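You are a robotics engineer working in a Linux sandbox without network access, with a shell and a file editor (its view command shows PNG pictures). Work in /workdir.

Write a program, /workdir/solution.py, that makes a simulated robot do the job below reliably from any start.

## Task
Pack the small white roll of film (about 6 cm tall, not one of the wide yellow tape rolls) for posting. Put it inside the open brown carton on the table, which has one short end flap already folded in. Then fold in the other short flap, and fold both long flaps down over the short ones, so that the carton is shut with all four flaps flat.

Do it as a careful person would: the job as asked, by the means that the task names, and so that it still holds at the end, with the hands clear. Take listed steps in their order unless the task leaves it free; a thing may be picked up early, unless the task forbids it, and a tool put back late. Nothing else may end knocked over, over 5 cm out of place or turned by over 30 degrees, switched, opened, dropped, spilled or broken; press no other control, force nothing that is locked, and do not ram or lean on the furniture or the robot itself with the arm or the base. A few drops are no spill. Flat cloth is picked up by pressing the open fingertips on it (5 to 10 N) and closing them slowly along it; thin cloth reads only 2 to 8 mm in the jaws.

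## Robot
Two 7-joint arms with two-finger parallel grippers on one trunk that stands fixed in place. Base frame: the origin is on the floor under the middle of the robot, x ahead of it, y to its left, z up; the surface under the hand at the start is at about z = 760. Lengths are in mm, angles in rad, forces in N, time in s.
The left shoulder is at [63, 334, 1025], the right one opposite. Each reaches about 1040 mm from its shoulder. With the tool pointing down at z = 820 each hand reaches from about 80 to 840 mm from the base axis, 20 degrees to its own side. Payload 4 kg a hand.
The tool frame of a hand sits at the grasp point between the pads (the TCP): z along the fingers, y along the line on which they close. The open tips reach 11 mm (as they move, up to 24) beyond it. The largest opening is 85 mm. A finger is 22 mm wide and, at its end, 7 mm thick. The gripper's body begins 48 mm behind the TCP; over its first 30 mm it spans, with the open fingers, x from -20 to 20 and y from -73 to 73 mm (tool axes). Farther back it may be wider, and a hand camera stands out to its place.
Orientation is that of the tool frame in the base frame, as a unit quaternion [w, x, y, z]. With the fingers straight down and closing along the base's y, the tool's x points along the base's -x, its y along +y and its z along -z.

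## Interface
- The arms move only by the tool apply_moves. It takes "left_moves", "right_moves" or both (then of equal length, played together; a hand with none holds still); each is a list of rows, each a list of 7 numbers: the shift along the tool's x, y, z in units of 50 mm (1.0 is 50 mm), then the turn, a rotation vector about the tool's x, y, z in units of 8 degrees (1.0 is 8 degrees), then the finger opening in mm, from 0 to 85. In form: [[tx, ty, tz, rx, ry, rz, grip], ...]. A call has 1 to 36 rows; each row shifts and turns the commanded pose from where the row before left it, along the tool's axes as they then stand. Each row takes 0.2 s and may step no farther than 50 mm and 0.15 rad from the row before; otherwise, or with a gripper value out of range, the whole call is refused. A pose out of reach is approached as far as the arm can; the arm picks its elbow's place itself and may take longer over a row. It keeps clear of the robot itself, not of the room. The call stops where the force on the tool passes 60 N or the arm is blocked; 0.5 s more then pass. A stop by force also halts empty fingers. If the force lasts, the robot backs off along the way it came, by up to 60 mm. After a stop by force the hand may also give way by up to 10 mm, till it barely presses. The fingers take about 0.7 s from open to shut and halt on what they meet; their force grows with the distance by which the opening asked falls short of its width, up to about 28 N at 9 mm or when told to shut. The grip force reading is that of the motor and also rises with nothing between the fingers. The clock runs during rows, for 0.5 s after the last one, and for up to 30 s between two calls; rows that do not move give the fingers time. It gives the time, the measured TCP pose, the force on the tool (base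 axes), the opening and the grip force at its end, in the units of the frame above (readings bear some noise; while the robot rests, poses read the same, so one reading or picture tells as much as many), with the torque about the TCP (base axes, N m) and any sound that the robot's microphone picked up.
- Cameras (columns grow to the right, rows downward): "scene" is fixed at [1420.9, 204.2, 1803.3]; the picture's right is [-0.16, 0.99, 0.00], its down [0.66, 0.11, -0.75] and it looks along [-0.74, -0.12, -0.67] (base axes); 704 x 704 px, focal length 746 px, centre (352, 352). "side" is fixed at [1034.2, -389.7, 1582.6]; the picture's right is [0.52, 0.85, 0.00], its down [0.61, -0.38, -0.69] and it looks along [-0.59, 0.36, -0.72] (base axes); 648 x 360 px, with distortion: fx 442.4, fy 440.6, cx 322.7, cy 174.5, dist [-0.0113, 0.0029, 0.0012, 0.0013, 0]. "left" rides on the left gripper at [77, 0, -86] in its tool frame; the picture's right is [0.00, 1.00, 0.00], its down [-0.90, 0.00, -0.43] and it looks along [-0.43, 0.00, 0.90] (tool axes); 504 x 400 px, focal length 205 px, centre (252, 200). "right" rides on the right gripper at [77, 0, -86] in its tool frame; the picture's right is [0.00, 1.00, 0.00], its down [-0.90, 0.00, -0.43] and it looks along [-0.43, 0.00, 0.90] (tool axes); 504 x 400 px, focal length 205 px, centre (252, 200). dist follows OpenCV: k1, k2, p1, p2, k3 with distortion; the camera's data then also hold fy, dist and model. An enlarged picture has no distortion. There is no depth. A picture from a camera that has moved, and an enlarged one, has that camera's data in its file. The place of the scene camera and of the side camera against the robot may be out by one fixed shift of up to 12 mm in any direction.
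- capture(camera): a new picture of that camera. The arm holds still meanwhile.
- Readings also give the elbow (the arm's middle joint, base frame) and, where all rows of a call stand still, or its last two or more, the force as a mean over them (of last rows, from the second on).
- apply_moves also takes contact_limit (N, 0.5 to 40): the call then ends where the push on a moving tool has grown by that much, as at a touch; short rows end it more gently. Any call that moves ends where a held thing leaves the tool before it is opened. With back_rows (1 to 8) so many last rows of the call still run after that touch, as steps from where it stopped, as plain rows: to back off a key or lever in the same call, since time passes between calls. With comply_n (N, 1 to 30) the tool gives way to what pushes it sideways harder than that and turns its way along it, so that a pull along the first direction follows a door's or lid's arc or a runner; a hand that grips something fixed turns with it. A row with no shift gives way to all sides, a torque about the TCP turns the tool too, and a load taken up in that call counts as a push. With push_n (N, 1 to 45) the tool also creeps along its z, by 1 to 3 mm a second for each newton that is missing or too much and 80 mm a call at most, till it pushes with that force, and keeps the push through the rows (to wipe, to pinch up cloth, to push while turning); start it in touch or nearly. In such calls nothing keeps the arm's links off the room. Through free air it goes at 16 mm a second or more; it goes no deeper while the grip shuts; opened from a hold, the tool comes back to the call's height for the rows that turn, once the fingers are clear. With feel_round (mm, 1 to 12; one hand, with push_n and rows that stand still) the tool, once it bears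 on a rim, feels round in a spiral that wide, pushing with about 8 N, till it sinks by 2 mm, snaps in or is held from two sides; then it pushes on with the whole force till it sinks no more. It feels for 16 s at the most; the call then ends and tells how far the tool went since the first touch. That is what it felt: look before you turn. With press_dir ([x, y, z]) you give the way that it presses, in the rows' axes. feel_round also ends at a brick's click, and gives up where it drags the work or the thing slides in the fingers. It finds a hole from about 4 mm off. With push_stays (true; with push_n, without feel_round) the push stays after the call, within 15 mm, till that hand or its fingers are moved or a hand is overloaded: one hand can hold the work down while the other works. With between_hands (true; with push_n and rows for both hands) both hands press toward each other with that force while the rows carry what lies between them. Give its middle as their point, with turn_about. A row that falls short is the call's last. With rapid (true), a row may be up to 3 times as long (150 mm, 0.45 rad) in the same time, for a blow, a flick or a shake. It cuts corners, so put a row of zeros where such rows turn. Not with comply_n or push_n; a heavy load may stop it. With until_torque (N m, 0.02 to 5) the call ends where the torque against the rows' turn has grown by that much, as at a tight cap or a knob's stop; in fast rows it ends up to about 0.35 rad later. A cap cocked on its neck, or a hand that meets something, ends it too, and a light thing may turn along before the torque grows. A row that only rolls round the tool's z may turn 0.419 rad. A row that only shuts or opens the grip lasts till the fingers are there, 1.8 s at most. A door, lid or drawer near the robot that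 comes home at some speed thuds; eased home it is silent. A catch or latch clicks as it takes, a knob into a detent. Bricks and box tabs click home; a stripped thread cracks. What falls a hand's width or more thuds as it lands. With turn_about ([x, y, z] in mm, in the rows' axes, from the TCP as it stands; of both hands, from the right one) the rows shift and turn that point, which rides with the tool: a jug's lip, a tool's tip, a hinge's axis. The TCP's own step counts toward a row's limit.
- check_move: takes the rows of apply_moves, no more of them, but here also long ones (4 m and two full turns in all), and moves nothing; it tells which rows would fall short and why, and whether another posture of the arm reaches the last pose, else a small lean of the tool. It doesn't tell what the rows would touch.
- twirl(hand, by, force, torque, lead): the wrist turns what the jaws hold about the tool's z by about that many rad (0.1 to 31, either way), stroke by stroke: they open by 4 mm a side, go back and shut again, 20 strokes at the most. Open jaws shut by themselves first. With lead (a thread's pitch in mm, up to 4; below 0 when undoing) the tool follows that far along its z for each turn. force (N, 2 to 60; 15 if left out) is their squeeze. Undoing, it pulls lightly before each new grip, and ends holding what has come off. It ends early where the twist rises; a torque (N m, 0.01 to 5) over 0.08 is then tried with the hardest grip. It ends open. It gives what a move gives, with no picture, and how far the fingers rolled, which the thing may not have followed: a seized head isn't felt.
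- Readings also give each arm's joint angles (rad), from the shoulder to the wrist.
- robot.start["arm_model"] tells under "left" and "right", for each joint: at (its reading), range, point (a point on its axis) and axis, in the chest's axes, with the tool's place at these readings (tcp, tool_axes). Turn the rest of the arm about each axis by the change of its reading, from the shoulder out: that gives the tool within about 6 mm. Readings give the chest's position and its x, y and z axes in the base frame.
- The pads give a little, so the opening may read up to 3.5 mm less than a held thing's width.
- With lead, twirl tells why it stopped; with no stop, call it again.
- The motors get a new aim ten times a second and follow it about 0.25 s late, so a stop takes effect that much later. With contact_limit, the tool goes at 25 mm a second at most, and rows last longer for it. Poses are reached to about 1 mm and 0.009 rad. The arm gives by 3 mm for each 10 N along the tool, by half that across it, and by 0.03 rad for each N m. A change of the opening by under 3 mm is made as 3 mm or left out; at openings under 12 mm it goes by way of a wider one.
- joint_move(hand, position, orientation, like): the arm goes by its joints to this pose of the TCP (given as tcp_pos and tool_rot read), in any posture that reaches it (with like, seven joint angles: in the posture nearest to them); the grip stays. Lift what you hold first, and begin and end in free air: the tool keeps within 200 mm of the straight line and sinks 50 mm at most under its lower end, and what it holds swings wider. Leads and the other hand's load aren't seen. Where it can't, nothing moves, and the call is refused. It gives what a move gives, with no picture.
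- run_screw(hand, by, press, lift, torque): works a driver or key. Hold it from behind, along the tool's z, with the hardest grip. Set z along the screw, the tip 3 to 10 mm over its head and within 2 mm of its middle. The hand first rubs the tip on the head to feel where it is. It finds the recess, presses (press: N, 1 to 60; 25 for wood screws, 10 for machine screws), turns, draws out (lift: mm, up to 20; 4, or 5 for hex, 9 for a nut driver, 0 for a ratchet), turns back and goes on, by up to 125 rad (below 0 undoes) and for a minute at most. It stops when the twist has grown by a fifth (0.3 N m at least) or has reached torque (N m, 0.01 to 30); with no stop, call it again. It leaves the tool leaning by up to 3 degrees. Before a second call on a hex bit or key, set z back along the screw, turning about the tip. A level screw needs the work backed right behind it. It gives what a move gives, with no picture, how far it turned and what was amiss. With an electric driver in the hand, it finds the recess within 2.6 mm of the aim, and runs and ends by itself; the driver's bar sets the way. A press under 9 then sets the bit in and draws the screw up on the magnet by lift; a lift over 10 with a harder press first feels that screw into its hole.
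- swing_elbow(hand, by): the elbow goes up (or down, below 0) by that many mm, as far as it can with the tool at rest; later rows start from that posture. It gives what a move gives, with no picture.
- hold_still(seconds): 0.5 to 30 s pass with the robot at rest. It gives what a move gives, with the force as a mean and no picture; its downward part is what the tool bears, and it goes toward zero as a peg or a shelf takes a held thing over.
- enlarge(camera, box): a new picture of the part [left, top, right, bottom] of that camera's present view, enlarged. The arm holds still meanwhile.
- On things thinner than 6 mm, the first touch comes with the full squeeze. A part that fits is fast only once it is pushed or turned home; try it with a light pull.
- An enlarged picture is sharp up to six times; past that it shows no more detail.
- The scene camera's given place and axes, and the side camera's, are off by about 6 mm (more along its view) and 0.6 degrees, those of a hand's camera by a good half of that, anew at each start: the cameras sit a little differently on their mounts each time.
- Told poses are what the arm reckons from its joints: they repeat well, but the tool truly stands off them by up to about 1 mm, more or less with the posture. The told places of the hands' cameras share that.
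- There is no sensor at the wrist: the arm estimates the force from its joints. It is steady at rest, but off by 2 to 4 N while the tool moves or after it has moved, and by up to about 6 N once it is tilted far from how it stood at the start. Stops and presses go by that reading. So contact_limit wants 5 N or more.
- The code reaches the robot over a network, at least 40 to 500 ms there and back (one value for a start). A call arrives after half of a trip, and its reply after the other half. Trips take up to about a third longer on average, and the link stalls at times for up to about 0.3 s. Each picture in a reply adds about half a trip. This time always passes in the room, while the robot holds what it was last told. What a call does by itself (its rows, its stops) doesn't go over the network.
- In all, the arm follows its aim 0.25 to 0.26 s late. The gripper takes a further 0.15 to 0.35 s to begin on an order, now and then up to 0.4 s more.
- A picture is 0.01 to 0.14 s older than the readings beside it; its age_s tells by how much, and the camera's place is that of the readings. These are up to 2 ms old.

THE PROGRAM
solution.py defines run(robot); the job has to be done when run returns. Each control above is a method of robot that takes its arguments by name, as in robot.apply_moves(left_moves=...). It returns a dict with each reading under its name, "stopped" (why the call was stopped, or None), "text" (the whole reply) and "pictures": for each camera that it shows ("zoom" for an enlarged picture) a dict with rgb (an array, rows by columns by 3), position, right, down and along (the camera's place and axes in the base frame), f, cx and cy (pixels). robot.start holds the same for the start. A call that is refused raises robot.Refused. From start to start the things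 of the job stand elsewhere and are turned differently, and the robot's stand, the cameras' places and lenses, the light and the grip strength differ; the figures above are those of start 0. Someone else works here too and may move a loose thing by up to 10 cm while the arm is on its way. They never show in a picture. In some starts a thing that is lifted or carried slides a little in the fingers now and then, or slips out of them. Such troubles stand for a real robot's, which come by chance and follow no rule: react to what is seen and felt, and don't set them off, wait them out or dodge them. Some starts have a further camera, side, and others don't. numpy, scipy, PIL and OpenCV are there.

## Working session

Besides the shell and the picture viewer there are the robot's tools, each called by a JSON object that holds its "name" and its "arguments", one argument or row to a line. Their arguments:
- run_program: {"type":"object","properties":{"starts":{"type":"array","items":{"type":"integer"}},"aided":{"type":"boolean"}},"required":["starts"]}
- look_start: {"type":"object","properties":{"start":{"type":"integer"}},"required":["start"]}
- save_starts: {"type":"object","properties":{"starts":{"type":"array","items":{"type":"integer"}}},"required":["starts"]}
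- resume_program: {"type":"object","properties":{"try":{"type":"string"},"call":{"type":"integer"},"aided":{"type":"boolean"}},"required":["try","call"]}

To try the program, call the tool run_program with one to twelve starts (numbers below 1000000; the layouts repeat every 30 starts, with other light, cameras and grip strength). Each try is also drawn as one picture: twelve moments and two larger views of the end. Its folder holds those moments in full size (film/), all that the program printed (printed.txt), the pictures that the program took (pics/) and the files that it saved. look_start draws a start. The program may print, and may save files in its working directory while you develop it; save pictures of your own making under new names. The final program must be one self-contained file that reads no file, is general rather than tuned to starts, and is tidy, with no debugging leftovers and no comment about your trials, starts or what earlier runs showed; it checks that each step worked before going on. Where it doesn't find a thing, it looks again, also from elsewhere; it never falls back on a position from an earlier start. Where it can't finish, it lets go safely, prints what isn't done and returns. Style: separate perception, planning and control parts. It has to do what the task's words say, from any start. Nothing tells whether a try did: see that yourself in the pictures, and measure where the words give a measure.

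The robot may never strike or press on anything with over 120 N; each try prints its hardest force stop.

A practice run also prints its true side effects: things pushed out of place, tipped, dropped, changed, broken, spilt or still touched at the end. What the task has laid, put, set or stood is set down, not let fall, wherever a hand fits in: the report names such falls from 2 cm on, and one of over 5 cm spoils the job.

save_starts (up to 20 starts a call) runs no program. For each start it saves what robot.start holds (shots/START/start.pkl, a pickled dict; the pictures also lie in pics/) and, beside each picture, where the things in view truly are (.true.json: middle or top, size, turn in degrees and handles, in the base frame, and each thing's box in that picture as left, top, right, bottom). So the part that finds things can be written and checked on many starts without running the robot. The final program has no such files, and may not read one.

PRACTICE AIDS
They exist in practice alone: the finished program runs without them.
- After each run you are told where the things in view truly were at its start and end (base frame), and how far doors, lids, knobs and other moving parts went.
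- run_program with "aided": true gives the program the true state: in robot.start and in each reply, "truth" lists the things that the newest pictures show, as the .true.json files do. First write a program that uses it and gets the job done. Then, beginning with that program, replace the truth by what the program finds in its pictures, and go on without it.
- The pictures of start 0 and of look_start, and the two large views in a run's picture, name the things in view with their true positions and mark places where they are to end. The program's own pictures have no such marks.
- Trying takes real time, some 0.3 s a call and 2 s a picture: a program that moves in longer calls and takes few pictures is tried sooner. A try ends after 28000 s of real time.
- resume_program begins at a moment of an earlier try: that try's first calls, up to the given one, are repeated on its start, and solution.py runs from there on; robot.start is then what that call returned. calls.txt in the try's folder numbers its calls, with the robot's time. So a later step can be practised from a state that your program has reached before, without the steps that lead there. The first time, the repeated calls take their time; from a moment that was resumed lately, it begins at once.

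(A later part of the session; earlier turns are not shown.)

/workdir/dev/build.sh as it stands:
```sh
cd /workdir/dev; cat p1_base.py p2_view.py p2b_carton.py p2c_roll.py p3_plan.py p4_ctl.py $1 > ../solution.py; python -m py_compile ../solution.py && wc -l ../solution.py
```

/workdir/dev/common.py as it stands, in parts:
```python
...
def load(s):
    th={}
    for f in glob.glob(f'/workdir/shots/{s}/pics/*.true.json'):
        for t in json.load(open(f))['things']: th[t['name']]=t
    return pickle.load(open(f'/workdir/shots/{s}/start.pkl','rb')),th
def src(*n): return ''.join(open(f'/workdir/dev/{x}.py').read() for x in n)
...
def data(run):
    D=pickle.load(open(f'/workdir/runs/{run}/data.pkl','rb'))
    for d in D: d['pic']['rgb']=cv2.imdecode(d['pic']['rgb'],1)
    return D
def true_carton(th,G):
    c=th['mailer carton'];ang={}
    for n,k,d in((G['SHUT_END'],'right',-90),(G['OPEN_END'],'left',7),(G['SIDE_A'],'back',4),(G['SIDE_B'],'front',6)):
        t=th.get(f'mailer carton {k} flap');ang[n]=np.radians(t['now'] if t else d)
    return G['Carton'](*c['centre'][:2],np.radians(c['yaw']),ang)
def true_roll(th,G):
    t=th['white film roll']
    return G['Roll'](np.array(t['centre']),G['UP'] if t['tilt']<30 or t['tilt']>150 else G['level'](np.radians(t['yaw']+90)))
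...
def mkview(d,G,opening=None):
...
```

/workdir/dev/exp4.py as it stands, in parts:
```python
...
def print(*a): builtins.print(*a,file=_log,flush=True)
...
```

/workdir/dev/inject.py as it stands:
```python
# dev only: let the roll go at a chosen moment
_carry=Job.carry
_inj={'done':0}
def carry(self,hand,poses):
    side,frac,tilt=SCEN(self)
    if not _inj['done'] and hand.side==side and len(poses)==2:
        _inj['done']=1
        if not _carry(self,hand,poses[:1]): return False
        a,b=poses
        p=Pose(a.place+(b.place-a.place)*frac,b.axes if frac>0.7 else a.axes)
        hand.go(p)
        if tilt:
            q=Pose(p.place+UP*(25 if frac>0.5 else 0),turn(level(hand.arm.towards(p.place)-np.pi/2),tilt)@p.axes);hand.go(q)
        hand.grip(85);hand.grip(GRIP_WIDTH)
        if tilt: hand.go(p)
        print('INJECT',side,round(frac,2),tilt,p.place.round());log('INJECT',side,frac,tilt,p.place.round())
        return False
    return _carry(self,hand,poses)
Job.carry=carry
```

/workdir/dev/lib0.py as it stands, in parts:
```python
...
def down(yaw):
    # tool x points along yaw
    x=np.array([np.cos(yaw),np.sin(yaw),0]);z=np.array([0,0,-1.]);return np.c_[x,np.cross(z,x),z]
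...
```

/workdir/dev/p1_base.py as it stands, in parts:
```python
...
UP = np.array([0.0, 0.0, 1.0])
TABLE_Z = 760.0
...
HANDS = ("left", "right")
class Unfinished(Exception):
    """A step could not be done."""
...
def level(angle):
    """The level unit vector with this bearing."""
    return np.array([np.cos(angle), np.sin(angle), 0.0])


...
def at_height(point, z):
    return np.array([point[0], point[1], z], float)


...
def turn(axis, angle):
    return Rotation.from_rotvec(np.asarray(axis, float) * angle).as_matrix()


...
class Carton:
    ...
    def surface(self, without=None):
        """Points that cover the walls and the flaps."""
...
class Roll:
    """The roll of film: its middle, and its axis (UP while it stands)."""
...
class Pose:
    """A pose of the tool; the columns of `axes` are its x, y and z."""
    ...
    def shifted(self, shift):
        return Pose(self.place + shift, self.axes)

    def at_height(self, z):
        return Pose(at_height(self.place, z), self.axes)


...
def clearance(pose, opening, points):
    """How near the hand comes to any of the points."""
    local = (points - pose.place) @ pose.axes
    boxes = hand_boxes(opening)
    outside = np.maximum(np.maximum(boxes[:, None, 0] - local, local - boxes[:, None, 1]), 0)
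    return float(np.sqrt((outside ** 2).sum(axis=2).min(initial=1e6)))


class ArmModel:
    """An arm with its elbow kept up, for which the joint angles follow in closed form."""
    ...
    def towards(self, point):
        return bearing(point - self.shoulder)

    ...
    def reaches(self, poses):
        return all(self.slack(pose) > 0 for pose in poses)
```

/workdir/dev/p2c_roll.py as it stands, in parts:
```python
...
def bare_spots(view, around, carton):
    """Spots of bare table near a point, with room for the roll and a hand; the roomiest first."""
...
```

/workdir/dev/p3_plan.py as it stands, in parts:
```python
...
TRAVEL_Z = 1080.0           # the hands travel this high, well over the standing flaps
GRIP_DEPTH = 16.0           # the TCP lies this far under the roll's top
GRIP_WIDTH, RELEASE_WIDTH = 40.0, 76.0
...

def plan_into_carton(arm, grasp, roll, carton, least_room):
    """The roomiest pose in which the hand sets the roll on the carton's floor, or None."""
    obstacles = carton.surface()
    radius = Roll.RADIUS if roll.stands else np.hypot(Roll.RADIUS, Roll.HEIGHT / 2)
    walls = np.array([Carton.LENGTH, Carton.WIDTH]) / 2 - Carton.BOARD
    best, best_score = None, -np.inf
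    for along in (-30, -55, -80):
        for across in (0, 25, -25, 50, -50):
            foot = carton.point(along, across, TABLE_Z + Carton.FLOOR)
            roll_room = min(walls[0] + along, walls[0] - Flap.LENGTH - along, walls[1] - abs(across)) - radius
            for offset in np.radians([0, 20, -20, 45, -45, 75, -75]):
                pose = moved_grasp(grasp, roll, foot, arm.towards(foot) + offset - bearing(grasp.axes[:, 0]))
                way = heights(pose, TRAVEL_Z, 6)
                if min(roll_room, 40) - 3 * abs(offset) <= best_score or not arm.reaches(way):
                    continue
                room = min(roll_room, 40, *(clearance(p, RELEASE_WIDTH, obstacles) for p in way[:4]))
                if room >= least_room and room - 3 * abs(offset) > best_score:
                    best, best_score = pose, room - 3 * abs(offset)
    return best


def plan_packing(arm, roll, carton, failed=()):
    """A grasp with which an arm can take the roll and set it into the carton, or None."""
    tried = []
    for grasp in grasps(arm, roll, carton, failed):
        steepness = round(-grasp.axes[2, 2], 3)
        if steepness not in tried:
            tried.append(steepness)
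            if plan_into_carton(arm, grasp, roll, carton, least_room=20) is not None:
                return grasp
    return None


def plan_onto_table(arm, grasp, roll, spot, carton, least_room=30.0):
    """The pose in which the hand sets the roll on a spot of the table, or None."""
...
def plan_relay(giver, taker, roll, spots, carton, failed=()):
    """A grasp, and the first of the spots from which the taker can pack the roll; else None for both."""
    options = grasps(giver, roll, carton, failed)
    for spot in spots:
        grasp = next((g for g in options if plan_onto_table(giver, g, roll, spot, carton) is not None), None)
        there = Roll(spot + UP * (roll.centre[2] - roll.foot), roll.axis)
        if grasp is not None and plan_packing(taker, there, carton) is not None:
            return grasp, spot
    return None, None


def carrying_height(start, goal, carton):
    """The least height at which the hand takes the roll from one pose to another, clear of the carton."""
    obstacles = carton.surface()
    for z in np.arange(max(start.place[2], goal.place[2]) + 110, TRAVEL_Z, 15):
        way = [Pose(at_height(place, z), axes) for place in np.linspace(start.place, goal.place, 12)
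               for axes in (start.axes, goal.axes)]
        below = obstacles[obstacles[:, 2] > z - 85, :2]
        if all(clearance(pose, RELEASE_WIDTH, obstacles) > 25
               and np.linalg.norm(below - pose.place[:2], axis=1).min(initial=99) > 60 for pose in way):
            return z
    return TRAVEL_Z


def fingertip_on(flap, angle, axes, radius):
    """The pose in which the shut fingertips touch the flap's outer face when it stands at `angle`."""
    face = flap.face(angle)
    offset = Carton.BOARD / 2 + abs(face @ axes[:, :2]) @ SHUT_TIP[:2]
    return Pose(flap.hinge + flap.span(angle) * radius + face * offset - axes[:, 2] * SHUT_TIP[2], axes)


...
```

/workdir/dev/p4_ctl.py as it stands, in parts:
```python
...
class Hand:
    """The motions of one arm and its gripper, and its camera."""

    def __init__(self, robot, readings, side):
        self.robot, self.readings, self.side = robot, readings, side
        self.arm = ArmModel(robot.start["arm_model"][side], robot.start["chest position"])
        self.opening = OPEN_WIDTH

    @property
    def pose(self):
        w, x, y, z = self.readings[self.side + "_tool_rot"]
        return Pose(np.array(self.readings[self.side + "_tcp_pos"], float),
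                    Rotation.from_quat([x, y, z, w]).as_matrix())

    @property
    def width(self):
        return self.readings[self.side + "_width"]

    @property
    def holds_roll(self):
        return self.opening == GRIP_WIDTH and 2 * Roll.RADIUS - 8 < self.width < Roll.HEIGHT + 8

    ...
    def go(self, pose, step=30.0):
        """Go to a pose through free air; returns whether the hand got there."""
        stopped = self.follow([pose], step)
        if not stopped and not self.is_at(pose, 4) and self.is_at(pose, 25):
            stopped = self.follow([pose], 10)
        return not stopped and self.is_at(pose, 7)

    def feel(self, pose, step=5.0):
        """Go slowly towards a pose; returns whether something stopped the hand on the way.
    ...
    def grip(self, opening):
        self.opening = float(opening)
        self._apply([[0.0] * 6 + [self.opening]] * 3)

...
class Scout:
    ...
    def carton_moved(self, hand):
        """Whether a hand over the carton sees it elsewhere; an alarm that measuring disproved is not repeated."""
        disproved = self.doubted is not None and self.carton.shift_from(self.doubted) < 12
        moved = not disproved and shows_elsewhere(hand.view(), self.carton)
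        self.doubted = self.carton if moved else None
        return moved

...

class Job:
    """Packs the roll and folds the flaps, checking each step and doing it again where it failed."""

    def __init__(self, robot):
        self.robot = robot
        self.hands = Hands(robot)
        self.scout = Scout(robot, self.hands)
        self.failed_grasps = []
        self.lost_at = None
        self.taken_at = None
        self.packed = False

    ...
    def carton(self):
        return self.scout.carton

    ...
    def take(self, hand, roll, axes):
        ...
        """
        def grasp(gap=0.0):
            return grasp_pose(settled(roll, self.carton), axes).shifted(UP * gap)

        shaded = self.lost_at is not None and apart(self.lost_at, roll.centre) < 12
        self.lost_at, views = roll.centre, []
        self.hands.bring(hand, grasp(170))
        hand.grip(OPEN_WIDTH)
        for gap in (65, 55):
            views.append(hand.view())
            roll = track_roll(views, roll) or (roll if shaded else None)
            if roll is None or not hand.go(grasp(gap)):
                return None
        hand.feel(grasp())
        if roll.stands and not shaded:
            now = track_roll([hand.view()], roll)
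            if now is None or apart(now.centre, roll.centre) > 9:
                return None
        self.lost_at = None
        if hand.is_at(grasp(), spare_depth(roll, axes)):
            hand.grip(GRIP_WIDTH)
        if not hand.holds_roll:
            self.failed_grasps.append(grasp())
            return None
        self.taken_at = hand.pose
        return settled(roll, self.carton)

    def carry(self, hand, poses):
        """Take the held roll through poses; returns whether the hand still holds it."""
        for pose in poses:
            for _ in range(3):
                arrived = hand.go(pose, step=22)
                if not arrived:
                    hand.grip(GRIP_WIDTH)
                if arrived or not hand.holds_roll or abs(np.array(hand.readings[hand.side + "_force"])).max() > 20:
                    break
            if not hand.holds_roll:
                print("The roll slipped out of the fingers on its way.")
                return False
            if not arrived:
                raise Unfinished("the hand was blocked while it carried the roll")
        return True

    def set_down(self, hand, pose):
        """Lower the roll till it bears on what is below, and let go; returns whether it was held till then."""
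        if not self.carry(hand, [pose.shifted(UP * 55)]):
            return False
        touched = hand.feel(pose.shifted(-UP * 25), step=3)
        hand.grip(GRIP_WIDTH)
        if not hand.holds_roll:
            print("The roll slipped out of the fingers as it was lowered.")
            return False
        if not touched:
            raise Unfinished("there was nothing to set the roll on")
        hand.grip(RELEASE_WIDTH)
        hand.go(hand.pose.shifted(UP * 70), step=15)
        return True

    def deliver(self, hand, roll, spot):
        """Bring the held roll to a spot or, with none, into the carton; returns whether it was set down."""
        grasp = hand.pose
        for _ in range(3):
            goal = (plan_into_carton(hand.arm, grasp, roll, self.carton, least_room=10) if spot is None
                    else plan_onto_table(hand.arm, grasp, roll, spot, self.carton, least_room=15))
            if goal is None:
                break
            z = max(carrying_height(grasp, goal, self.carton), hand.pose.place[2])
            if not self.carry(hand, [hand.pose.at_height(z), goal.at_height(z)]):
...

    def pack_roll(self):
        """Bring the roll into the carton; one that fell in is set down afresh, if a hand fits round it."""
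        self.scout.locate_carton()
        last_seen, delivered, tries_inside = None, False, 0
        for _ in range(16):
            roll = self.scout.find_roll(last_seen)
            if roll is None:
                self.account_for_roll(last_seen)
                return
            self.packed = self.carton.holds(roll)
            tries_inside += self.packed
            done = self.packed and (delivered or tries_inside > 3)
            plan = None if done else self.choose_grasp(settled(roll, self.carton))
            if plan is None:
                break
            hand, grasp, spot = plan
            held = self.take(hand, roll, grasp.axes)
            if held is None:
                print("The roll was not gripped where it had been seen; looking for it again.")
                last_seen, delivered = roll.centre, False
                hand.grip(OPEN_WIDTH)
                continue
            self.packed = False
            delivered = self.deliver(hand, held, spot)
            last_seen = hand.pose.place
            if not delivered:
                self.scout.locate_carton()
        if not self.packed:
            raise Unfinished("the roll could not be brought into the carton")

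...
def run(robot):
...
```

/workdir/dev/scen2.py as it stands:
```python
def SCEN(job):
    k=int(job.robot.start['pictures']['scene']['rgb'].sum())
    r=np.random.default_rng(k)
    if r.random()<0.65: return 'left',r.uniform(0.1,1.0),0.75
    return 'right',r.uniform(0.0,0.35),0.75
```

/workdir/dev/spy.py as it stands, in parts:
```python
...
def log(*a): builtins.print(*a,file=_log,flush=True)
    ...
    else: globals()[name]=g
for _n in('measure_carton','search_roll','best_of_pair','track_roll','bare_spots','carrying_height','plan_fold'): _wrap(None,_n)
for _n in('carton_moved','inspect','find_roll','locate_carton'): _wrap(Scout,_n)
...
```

View /workdir/dev/a.png

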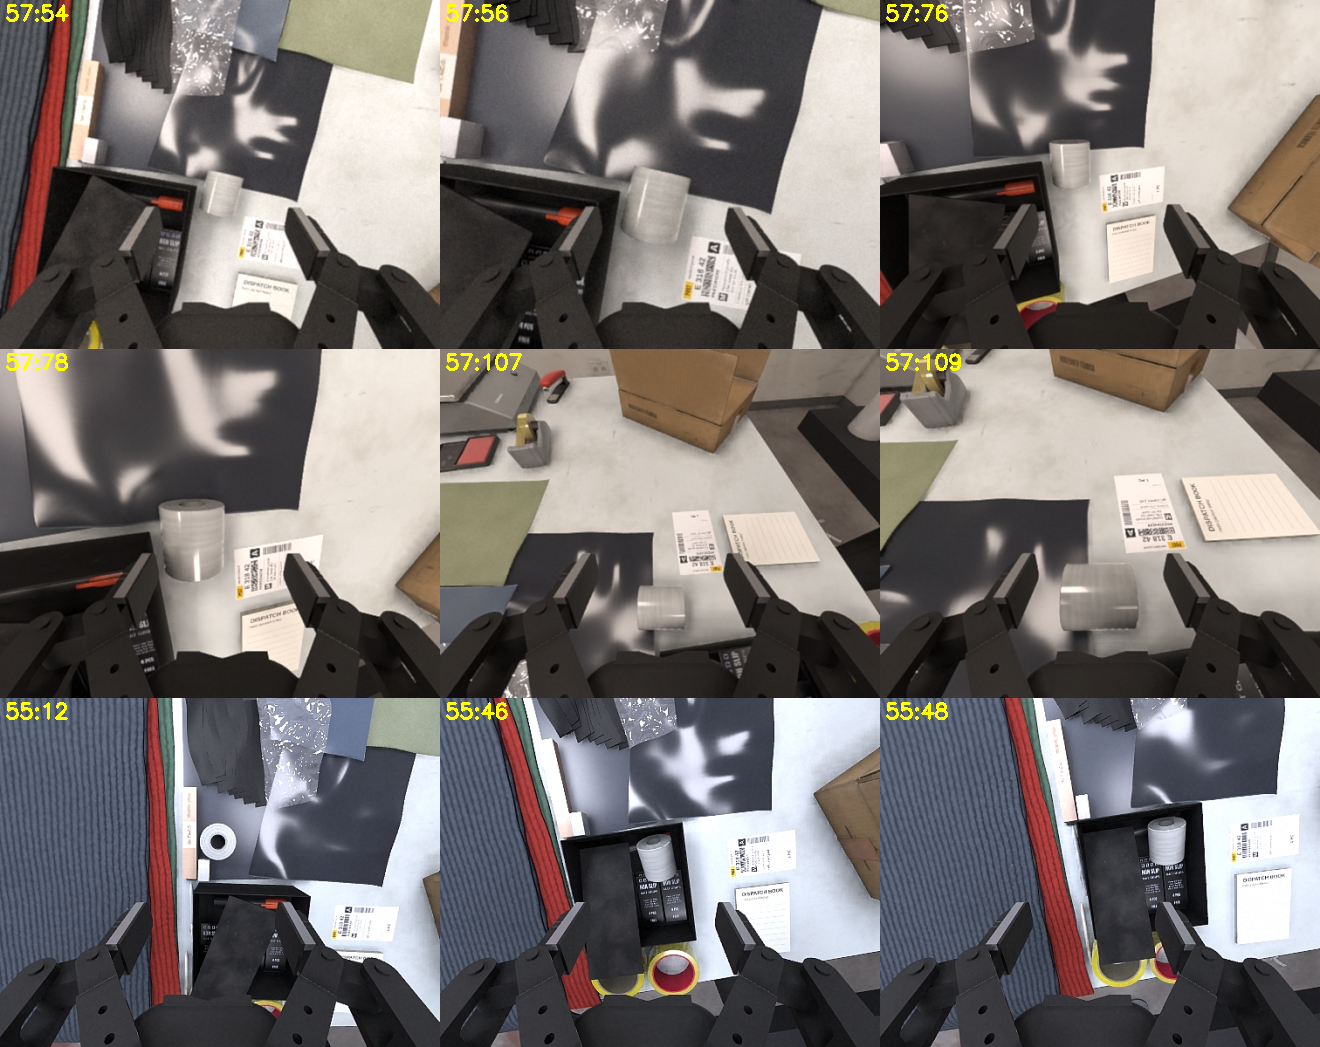

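```bash
cd /workdir/dev && cp p3_plan.py p3_plan.v1 && cp p4_ctl.py p4_ctl.v1 && python - <<'EOF'
def sub(fn, a, b):
    s=open(fn).read(); assert s.count(a)==1,(fn,a,s.count(a)); open(fn,'w').write(s.replace(a,b))
def cut(fn, a, b, new):
    s=open(fn).read(); i=s.index(a); j=s.index(b,i); open(fn,'w').write(s[:i]+new+s[j:])
cut('p3_plan.py','def carrying_height','def fingertip_on','')
sub('p3_plan.py','def plan_into_carton(','''def passes_over(way, obstacles):
    """Whether the hand and the roll in it keep clear of the obstacles along a level way."""
    tall = obstacles[obstacles[:, 2] > way[0].place[2] - 85, :2]
    return all(np.linalg.norm(tall - pose.place[:2], axis=1).min(initial=99) > 60
               and clearance(pose, RELEASE_WIDTH, obstacles) > 25 for pose in way)


def plan_carry(arm, start, goal, carton):
    """The poses through which the hand takes the roll to above a goal, as low as the carton allows, or None.

    As far as the arm reaches, the way bends away from the table's front edge.
    """
    obstacles = carton.surface()
    spin = Rotation.from_matrix(goal.axes @ start.axes.T).as_rotvec()
    axes = [turn(spin, share) @ start.axes for share in np.linspace(0, 1, 13)]
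    straight = (start.place + 2 * goal.place) / 3
    bent = np.array([max(start.place[0], goal.place[0]), *straight[1:]])
    for z in (*np.arange(max(start.place[2], goal.place[2]) + CARRY_LIFT, TRAVEL_Z, 15), TRAVEL_Z):
        for via in np.linspace(bent, straight, 4):
            places = (*np.linspace(start.place, via, 6, endpoint=False), *np.linspace(via, goal.place, 7))
            way = [Pose(at_height(place, z), turned) for place, turned in zip(places, axes)]
            if (z == TRAVEL_Z or passes_over(way, obstacles)) and arm.reaches(way[::3]):
                return way[::6]
    return None


def plan_into_carton(''')
sub('p3_plan.py','''            if plan_into_carton(arm, grasp, roll, carton, least_room=20) is not None:
                return grasp
''','''            goal = plan_into_carton(arm, grasp, roll, carton, least_room=20)
            if goal and plan_carry(arm, grasp, goal, carton):
                return grasp
''')
sub('p3_plan.py','''        grasp = next((g for g in options if plan_onto_table(giver, g, roll, spot, carton) is not None), None)
''','''        goals = ((grasp, plan_onto_table(giver, grasp, roll, spot, carton)) for grasp in options)
        grasp = next((grasp for grasp, goal in goals if goal and plan_carry(giver, grasp, goal, carton)), None)
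''')
sub('p3_plan.py','''GRIP_DEPTH = 16.0 ''','''CARRY_LIFT = 110.0          # the roll is carried at least this far up, over the other things on the table
GRIP_DEPTH = 16.0 ''')
cut('p4_ctl.py','    def carry(self','    def pack_roll','''    def carry(self, hand, poses):
        """Take the held roll through poses; returns whether it got through them, still held."""
        for pose in poses:
            for _ in range(3):
                arrived = hand.go(pose, step=22)
                if not arrived:
                    hand.grip(GRIP_WIDTH)
                if arrived or not hand.holds_roll or hand.push > 20:
                    break
            if not (arrived and hand.holds_roll):
                return False
            self.trail.append(pose)
        return True

    def set_down(self, hand, z):
        """Lower the hand till the roll bears on what is below, near z, and let go; returns whether that worked."""
        touched = hand.feel(hand.pose.at_height(z - 25), step=3)
        hand.grip(GRIP_WIDTH)
        if not (touched and hand.holds_roll):
            return False
        hand.grip(RELEASE_WIDTH)
        hand.go(hand.pose.shifted(UP * 70), step=15)
        return True

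    def deliver(self, hand, roll, spot):
        """Bring the held roll to a spot or, with none, into the carton; returns whether it was set down there."""
        grasp = hand.pose
        goal = (plan_into_carton(hand.arm, grasp, roll, self.carton, least_room=10) if spot is None
                else plan_onto_table(hand.arm, grasp, roll, spot, self.carton, least_room=15))
        way = goal and plan_carry(hand.arm, grasp, goal, self.carton)
        over_goal = way and self.carry(hand, way) and (spot is not None or not self.scout.carton_moved(hand))
        if over_goal and self.carry(hand, [goal.shifted(UP * HOVER)]) and self.set_down(hand, goal.place[2]):
            return True
        if hand.holds_roll:
            print("The roll could not be set down as planned; putting it back.")
            self.failed_grasps.append(grasp)
            self.put_back(hand)
        else:
            print("The roll slipped out of the fingers; looking for it again.")
        return False

    def put_back(self, hand):
        """Take the held roll back the way it came, as far as that way is free, and set it down."""
        self.carry(hand, self.trail[::-1])
        self.trail = self.trail[:1]
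        if hand.holds_roll and not self.set_down(hand, self.trail[0].place[2] - HOVER) and hand.holds_roll:
            raise Unfinished("there was nothing to set the roll on")

''')
sub('p4_ctl.py','        self.taken_at = None\n','        self.trail = []\n')
sub('p4_ctl.py','        self.taken_at = hand.pose\n','        self.trail = [hand.pose.shifted(UP * HOVER)]\n')
sub('p4_ctl.py','''    @property
    def holds_roll(self):''','''    @property
    def push(self):
        return float(np.linalg.norm(self.readings[self.side + "_force"]))

    @property
    def holds_roll(self):''')
sub('p4_ctl.py','''class Job:
''','''HOVER = 55.0                # the last stretch down to the roll, or with it, is made by feel


class Job:
''')
sub('p4_ctl.py','for gap in (65, 55):','for gap in (HOVER + 10, HOVER):')
sub('spy.py',"'carrying_height',","")
open('inject.py','w').write('''
# dev only: let the roll go at a chosen moment
_carry=Job.carry
_inj={'done':0}
def carry(self,hand,poses):
    side,frac,tilt=SCEN(self)
    if not _inj['done'] and hand.side==side and len(poses)==3:
        _inj['done']=1
        k=int(frac>0.5);frac=2*frac-k
        if not _carry(self,hand,poses[:k+1]): return False
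        a,b=poses[k:k+2]
        p=Pose(a.place+(b.place-a.place)*frac,b.axes if frac>0.5 else a.axes)
        hand.go(p)
        if tilt<0:
            print('BLOCK',side,p.place.round());return False
        if tilt:
            q=Pose(p.place,turn(level(hand.arm.towards(p.place)-np.pi/2),tilt)@p.axes);hand.go(q)
        hand.grip(85);hand.grip(GRIP_WIDTH)
        if tilt: hand.go(p)
        print('INJECT',side,tilt,p.place.round());log('INJECT',side,frac,tilt,p.place.round())
        return False
    return _carry(self,hand,poses)
Job.carry=carry
''')
EOF
sh build.sh; cat > t22.py <<'EOF'
from t17 import *
exec(src('p4_ctl'),G)
from multiprocessing import Pool
def work(run):
    D=data(run);th=D[0]['truth'];s=int(run.split('start')[1])
    st=pickle.load(open(f'/workdir/shots/{s%30}/start.pkl','rb'));_,th=load(s%30)
    if 'white film roll' not in th or 'mailer carton' not in th: return f'{run} no truth'
    arms={h:ArmModel(st['arm_model'][h],st['chest position']) for h in HANDS}
    C=true_carton(th,G);T=true_roll(th,G);t=time.process_time()
    for h in('right','left'):
        g=plan_packing(arms[h],T,C)
        if g:
            return f"{s%30} direct {h} "+' '.join(str(p.place.round()) for p in plan_carry(arms[h],g,plan_into_carton(arms[h],g,T,C,10),C))
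    d=[d for d in D if d['tag']=='choose_grasp']
    if not d: return f'{run} no relay view'
    spots=bare_spots(mkview(d[0],G,85),np.array([600,-40,TABLE_Z]),C)
    g,spot=plan_relay(arms['left'],arms['right'],T,spots,C)
    if g is None: return f'{run} NONE'
    w=plan_carry(arms['left'],g,plan_onto_table(arms['left'],g,T,spot,C,15),C)
    T2=Roll(spot+UP*32,UP);g2=plan_packing(arms['right'],T2,C);w2=plan_carry(arms['right'],g2,plan_into_carton(arms['right'],g2,T2,C,10),C)
    return f"{s%30} "+' '.join(str(p.place.round()) for p in w+w2[1:])+f' {time.process_time()-t:.1f}s'
if __name__=='__main__':
    runs={}
    for f in sorted(glob.glob('/workdir/runs/0[012]*/data.pkl')):
        r=os.path.basename(os.path.dirname(f))
        if r>='009' and not r.startswith('022') and os.path.getsize(f)>1000: runs[int(r.split('start')[1])%30]=r
    with Pool(2) as p: print('\n'.join(p.map(work,[runs[k] for k in sorted(runs)])))
EOF
python t22.py
```

```text
1324 ../solution.py
0 direct left [ 678.  415. 1057.] [ 678.  -27. 1057.] [ 421. -248. 1057.]
1 [778. 315. 917.] [778. 125. 917.] [475.  30. 917.] [ 592. -151. 1057.] [ 592. -241. 1057.] 0.5s
2 [778. 315. 917.] [778.  58. 917.] [685. -70. 917.] [ 685. -202. 1057.] [ 540. -269. 1057.] 1.6s
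3 [778. 415. 917.] [778. 112. 917.] [600. -40. 917.] [ 614. -272. 1057.] [ 614. -389. 1057.] 1.5s
4 [778. 315. 917.] [778.  45. 917.] [670. -90. 917.] [ 582. -207. 1042.] [ 472. -265. 1042.] 2.5s
5 [828. 265. 917.] [828.  75. 917.] [510. -20. 917.] [ 569. -254. 1057.] [ 569. -371. 1057.] 1.1s
6 [828. 215. 917.] [760.  28. 917.] [520. -65. 917.] [ 598. -279. 1057.] [ 598. -386. 1057.] 1.6s
7 [878. 215. 917.] [811.  28. 917.] [575. -65. 917.] [ 646. -341. 1042.] [ 646. -479. 1042.] 1.0s
8 [828. 315. 917.] [828.  48. 917.] [550. -85. 917.] [ 550. -343. 1057.] [ 543. -472. 1057.] 0.7s
9 [778. 315. 917.] [778. 122. 917.] [475.  25. 917.] [ 573. -189. 1057.] [ 573. -296. 1057.] 1.6s
10 [828. 215. 917.] [761.  28. 917.] [525. -65. 917.] [ 525. -223. 1042.] [ 506. -302. 1042.] 1.6s
11 [828. 265. 917.] [788.  -8. 917.] [ 650. -145.  917.] [ 650. -418. 1057.] [ 512. -555. 1057.] 1.4s
12 [846. 243. 917.] [794.   1. 917.] [ 610. -120.  917.] [ 610. -327. 1042.] [ 571. -431. 1042.] 1.1s
13 [678. 415. 917.] [678. 128. 917.] [530. -15. 917.] [ 530. -245. 1057.] [ 479. -360. 1057.] 0.9s
14 [828. 265. 917.] [786. -12. 917.] [ 640. -150.  917.] [ 640. -403. 1057.] [ 510. -529. 1057.] 0.9s
15 [778. 215. 917.] [710.  18. 917.] [470. -80. 917.] [ 500. -417. 1057.] [ 500. -585. 1057.] 1.6s
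16 [688. 394. 917.] [688. 108. 917.] [550. -35. 917.] [ 550. -201. 1042.] [ 530. -285. 1042.] 1.2s
17 [678. 415. 917.] [678.  98. 917.] [600. -60. 917.] [ 600. -221. 1042.] [ 545. -302. 1042.] 1.5s
18 [778. 215. 917.] [711.  18. 917.] [475. -80. 917.] [ 507. -301. 1057.] [ 507. -412. 1057.] 1.1s
19 [828. 365. 917.] [828. 175. 917.] [515.  80. 917.] [ 515. -154. 1057.] [ 489. -272. 1057.] 0.9s
20 [778. 215. 917.] [778.  28. 917.] [480. -65. 917.] [ 487. -305.  952.] [ 490. -424.  952.] 1.3s
21 [828. 315. 917.] [787.  25. 917.] [ 645. -120.  917.] [ 645. -335. 1057.] [ 515. -443. 1057.] 0.7s
22 [805. 257. 917.] [731.  76. 917.] [470. -15. 917.] [ 479. -190. 1042.] [ 479. -277. 1042.] 1.5s
23 [828. 315. 917.] [785.  28. 917.] [ 635. -115.  917.] [ 674. -314. 1057.] [ 674. -414. 1057.] 0.7s
24 [878. 265. 917.] [878.  72. 917.] [570. -25. 917.] [ 623. -325. 1057.] [ 623. -474. 1057.] 0.9s
25 [778. 315. 917.] [778. 122. 917.] [475.  25. 917.] [ 627. -144. 1042.] [ 627. -229. 1042.] 1.1s
26 [828. 265. 917.] [828.  72. 917.] [520. -25. 917.] [ 601. -262. 1057.] [ 601. -380. 1057.] 1.4s
27 [848. 246. 917.] [802. -18. 917.] [ 640. -150.  917.] [ 640. -383. 1057.] [ 593. -500. 1057.] 1.3s
28 [778. 315. 917.] [778.  48. 917.] [500. -85. 917.] [ 634. -246. 1057.] [ 634. -327. 1057.] 1.1s
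29 [728. 365. 917.] [728. 112. 917.] [535. -15. 917.] [ 546. -174. 1057.] [ 546. -253. 1057.] 2.7s
```

```bash
cd /workdir; ls; ls dev; cat dev/build.sh; cat dev/inject.py; cat dev/scen2.py; cat dev/show.sh; wc -l solution.py; md5sum solution.py dev/final_v1.py
```

```text
__pycache__
dev
pics
runs
shots
solution.py
start0
A20.npy
a.png
b.png
build.sh
c2.pkl
cands.pkl
common.py
exp2.py
exp3.py
exp4.py
final_v1.py
inject.py
lib0.py
m_scene0.png
m_scene12.png
m_scene24.png
mont.py
noside.py
p1_base.py
p2_view.py
p2b_carton.py
p2c_roll.py
p3_plan.py
p3_plan.v1
p4_ctl.py
p4_ctl.v1
resume.py
rollviews.pkl
scen.py
scen2.py
scen77.py
show.sh
spy.py
sum.py
t1.py
t10.py
t11.py
t12.py
t13.py
t14.py
t15.py
t16.py
t17.py
t18.py
t19.py
t2.py
t20.py
t21.py
t22.py
t3.py
t4.py
t5.py
t6.py
t7.py
t8.py
t9.py
tortho.py
tplan.py
cd /workdir/dev; cat p1_base.py p2_view.py p2b_carton.py p2c_roll.py p3_plan.py p4_ctl.py $1 > ../solution.py; python -m py_compile ../solution.py && wc -l ../solution.py

# dev only: let the roll go at a chosen moment
_carry=Job.carry
_inj={'done':0}
def carry(self,hand,poses):
    side,frac,tilt=SCEN(self)
    if not _inj['done'] and hand.side==side and len(poses)==3:
        _inj['done']=1
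        k=int(frac>0.5);frac=2*frac-k
        if not _carry(self,hand,poses[:k+1]): return False
        a,b=poses[k:k+2]
        p=Pose(a.place+(b.place-a.place)*frac,b.axes if frac>0.5 else a.axes)
        hand.go(p)
        if tilt<0:
            print('BLOCK',side,p.place.round());return False
        if tilt:
            q=Pose(p.place,turn(level(hand.arm.towards(p.place)-np.pi/2),tilt)@p.axes);hand.go(q)
        hand.grip(85);hand.grip(GRIP_WIDTH)
        if tilt: hand.go(p)
        print('INJECT',side,tilt,p.place.round());log('INJECT',side,frac,tilt,p.place.round())
        return False
    return _carry(self,hand,poses)
Job.carry=carry
def SCEN(job):
    k=int(job.robot.start['pictures']['scene']['rgb'].sum())
    r=np.random.default_rng(k)
    if r.random()<0.65: return 'left',r.uniform(0.1,1.0),0.75
    return 'right',r.uniform(0.0,0.35),0.75
for d in "$@"; do echo == $d; sed 's/^      /  /; s/apply //; s/ F \[[^]]*\]//' /workdir/runs/$d/log.txt | grep -E '^(INJ|inspect|choose|take|deliver|carton_moved -> T|put_back)|left the' | cut -c1-150; done
1324 solution.py
54c5d52259d5222038d181ef4edfce5a  solution.py
3777ce6e389213b9fa428458d3111978  dev/final_v1.py
```

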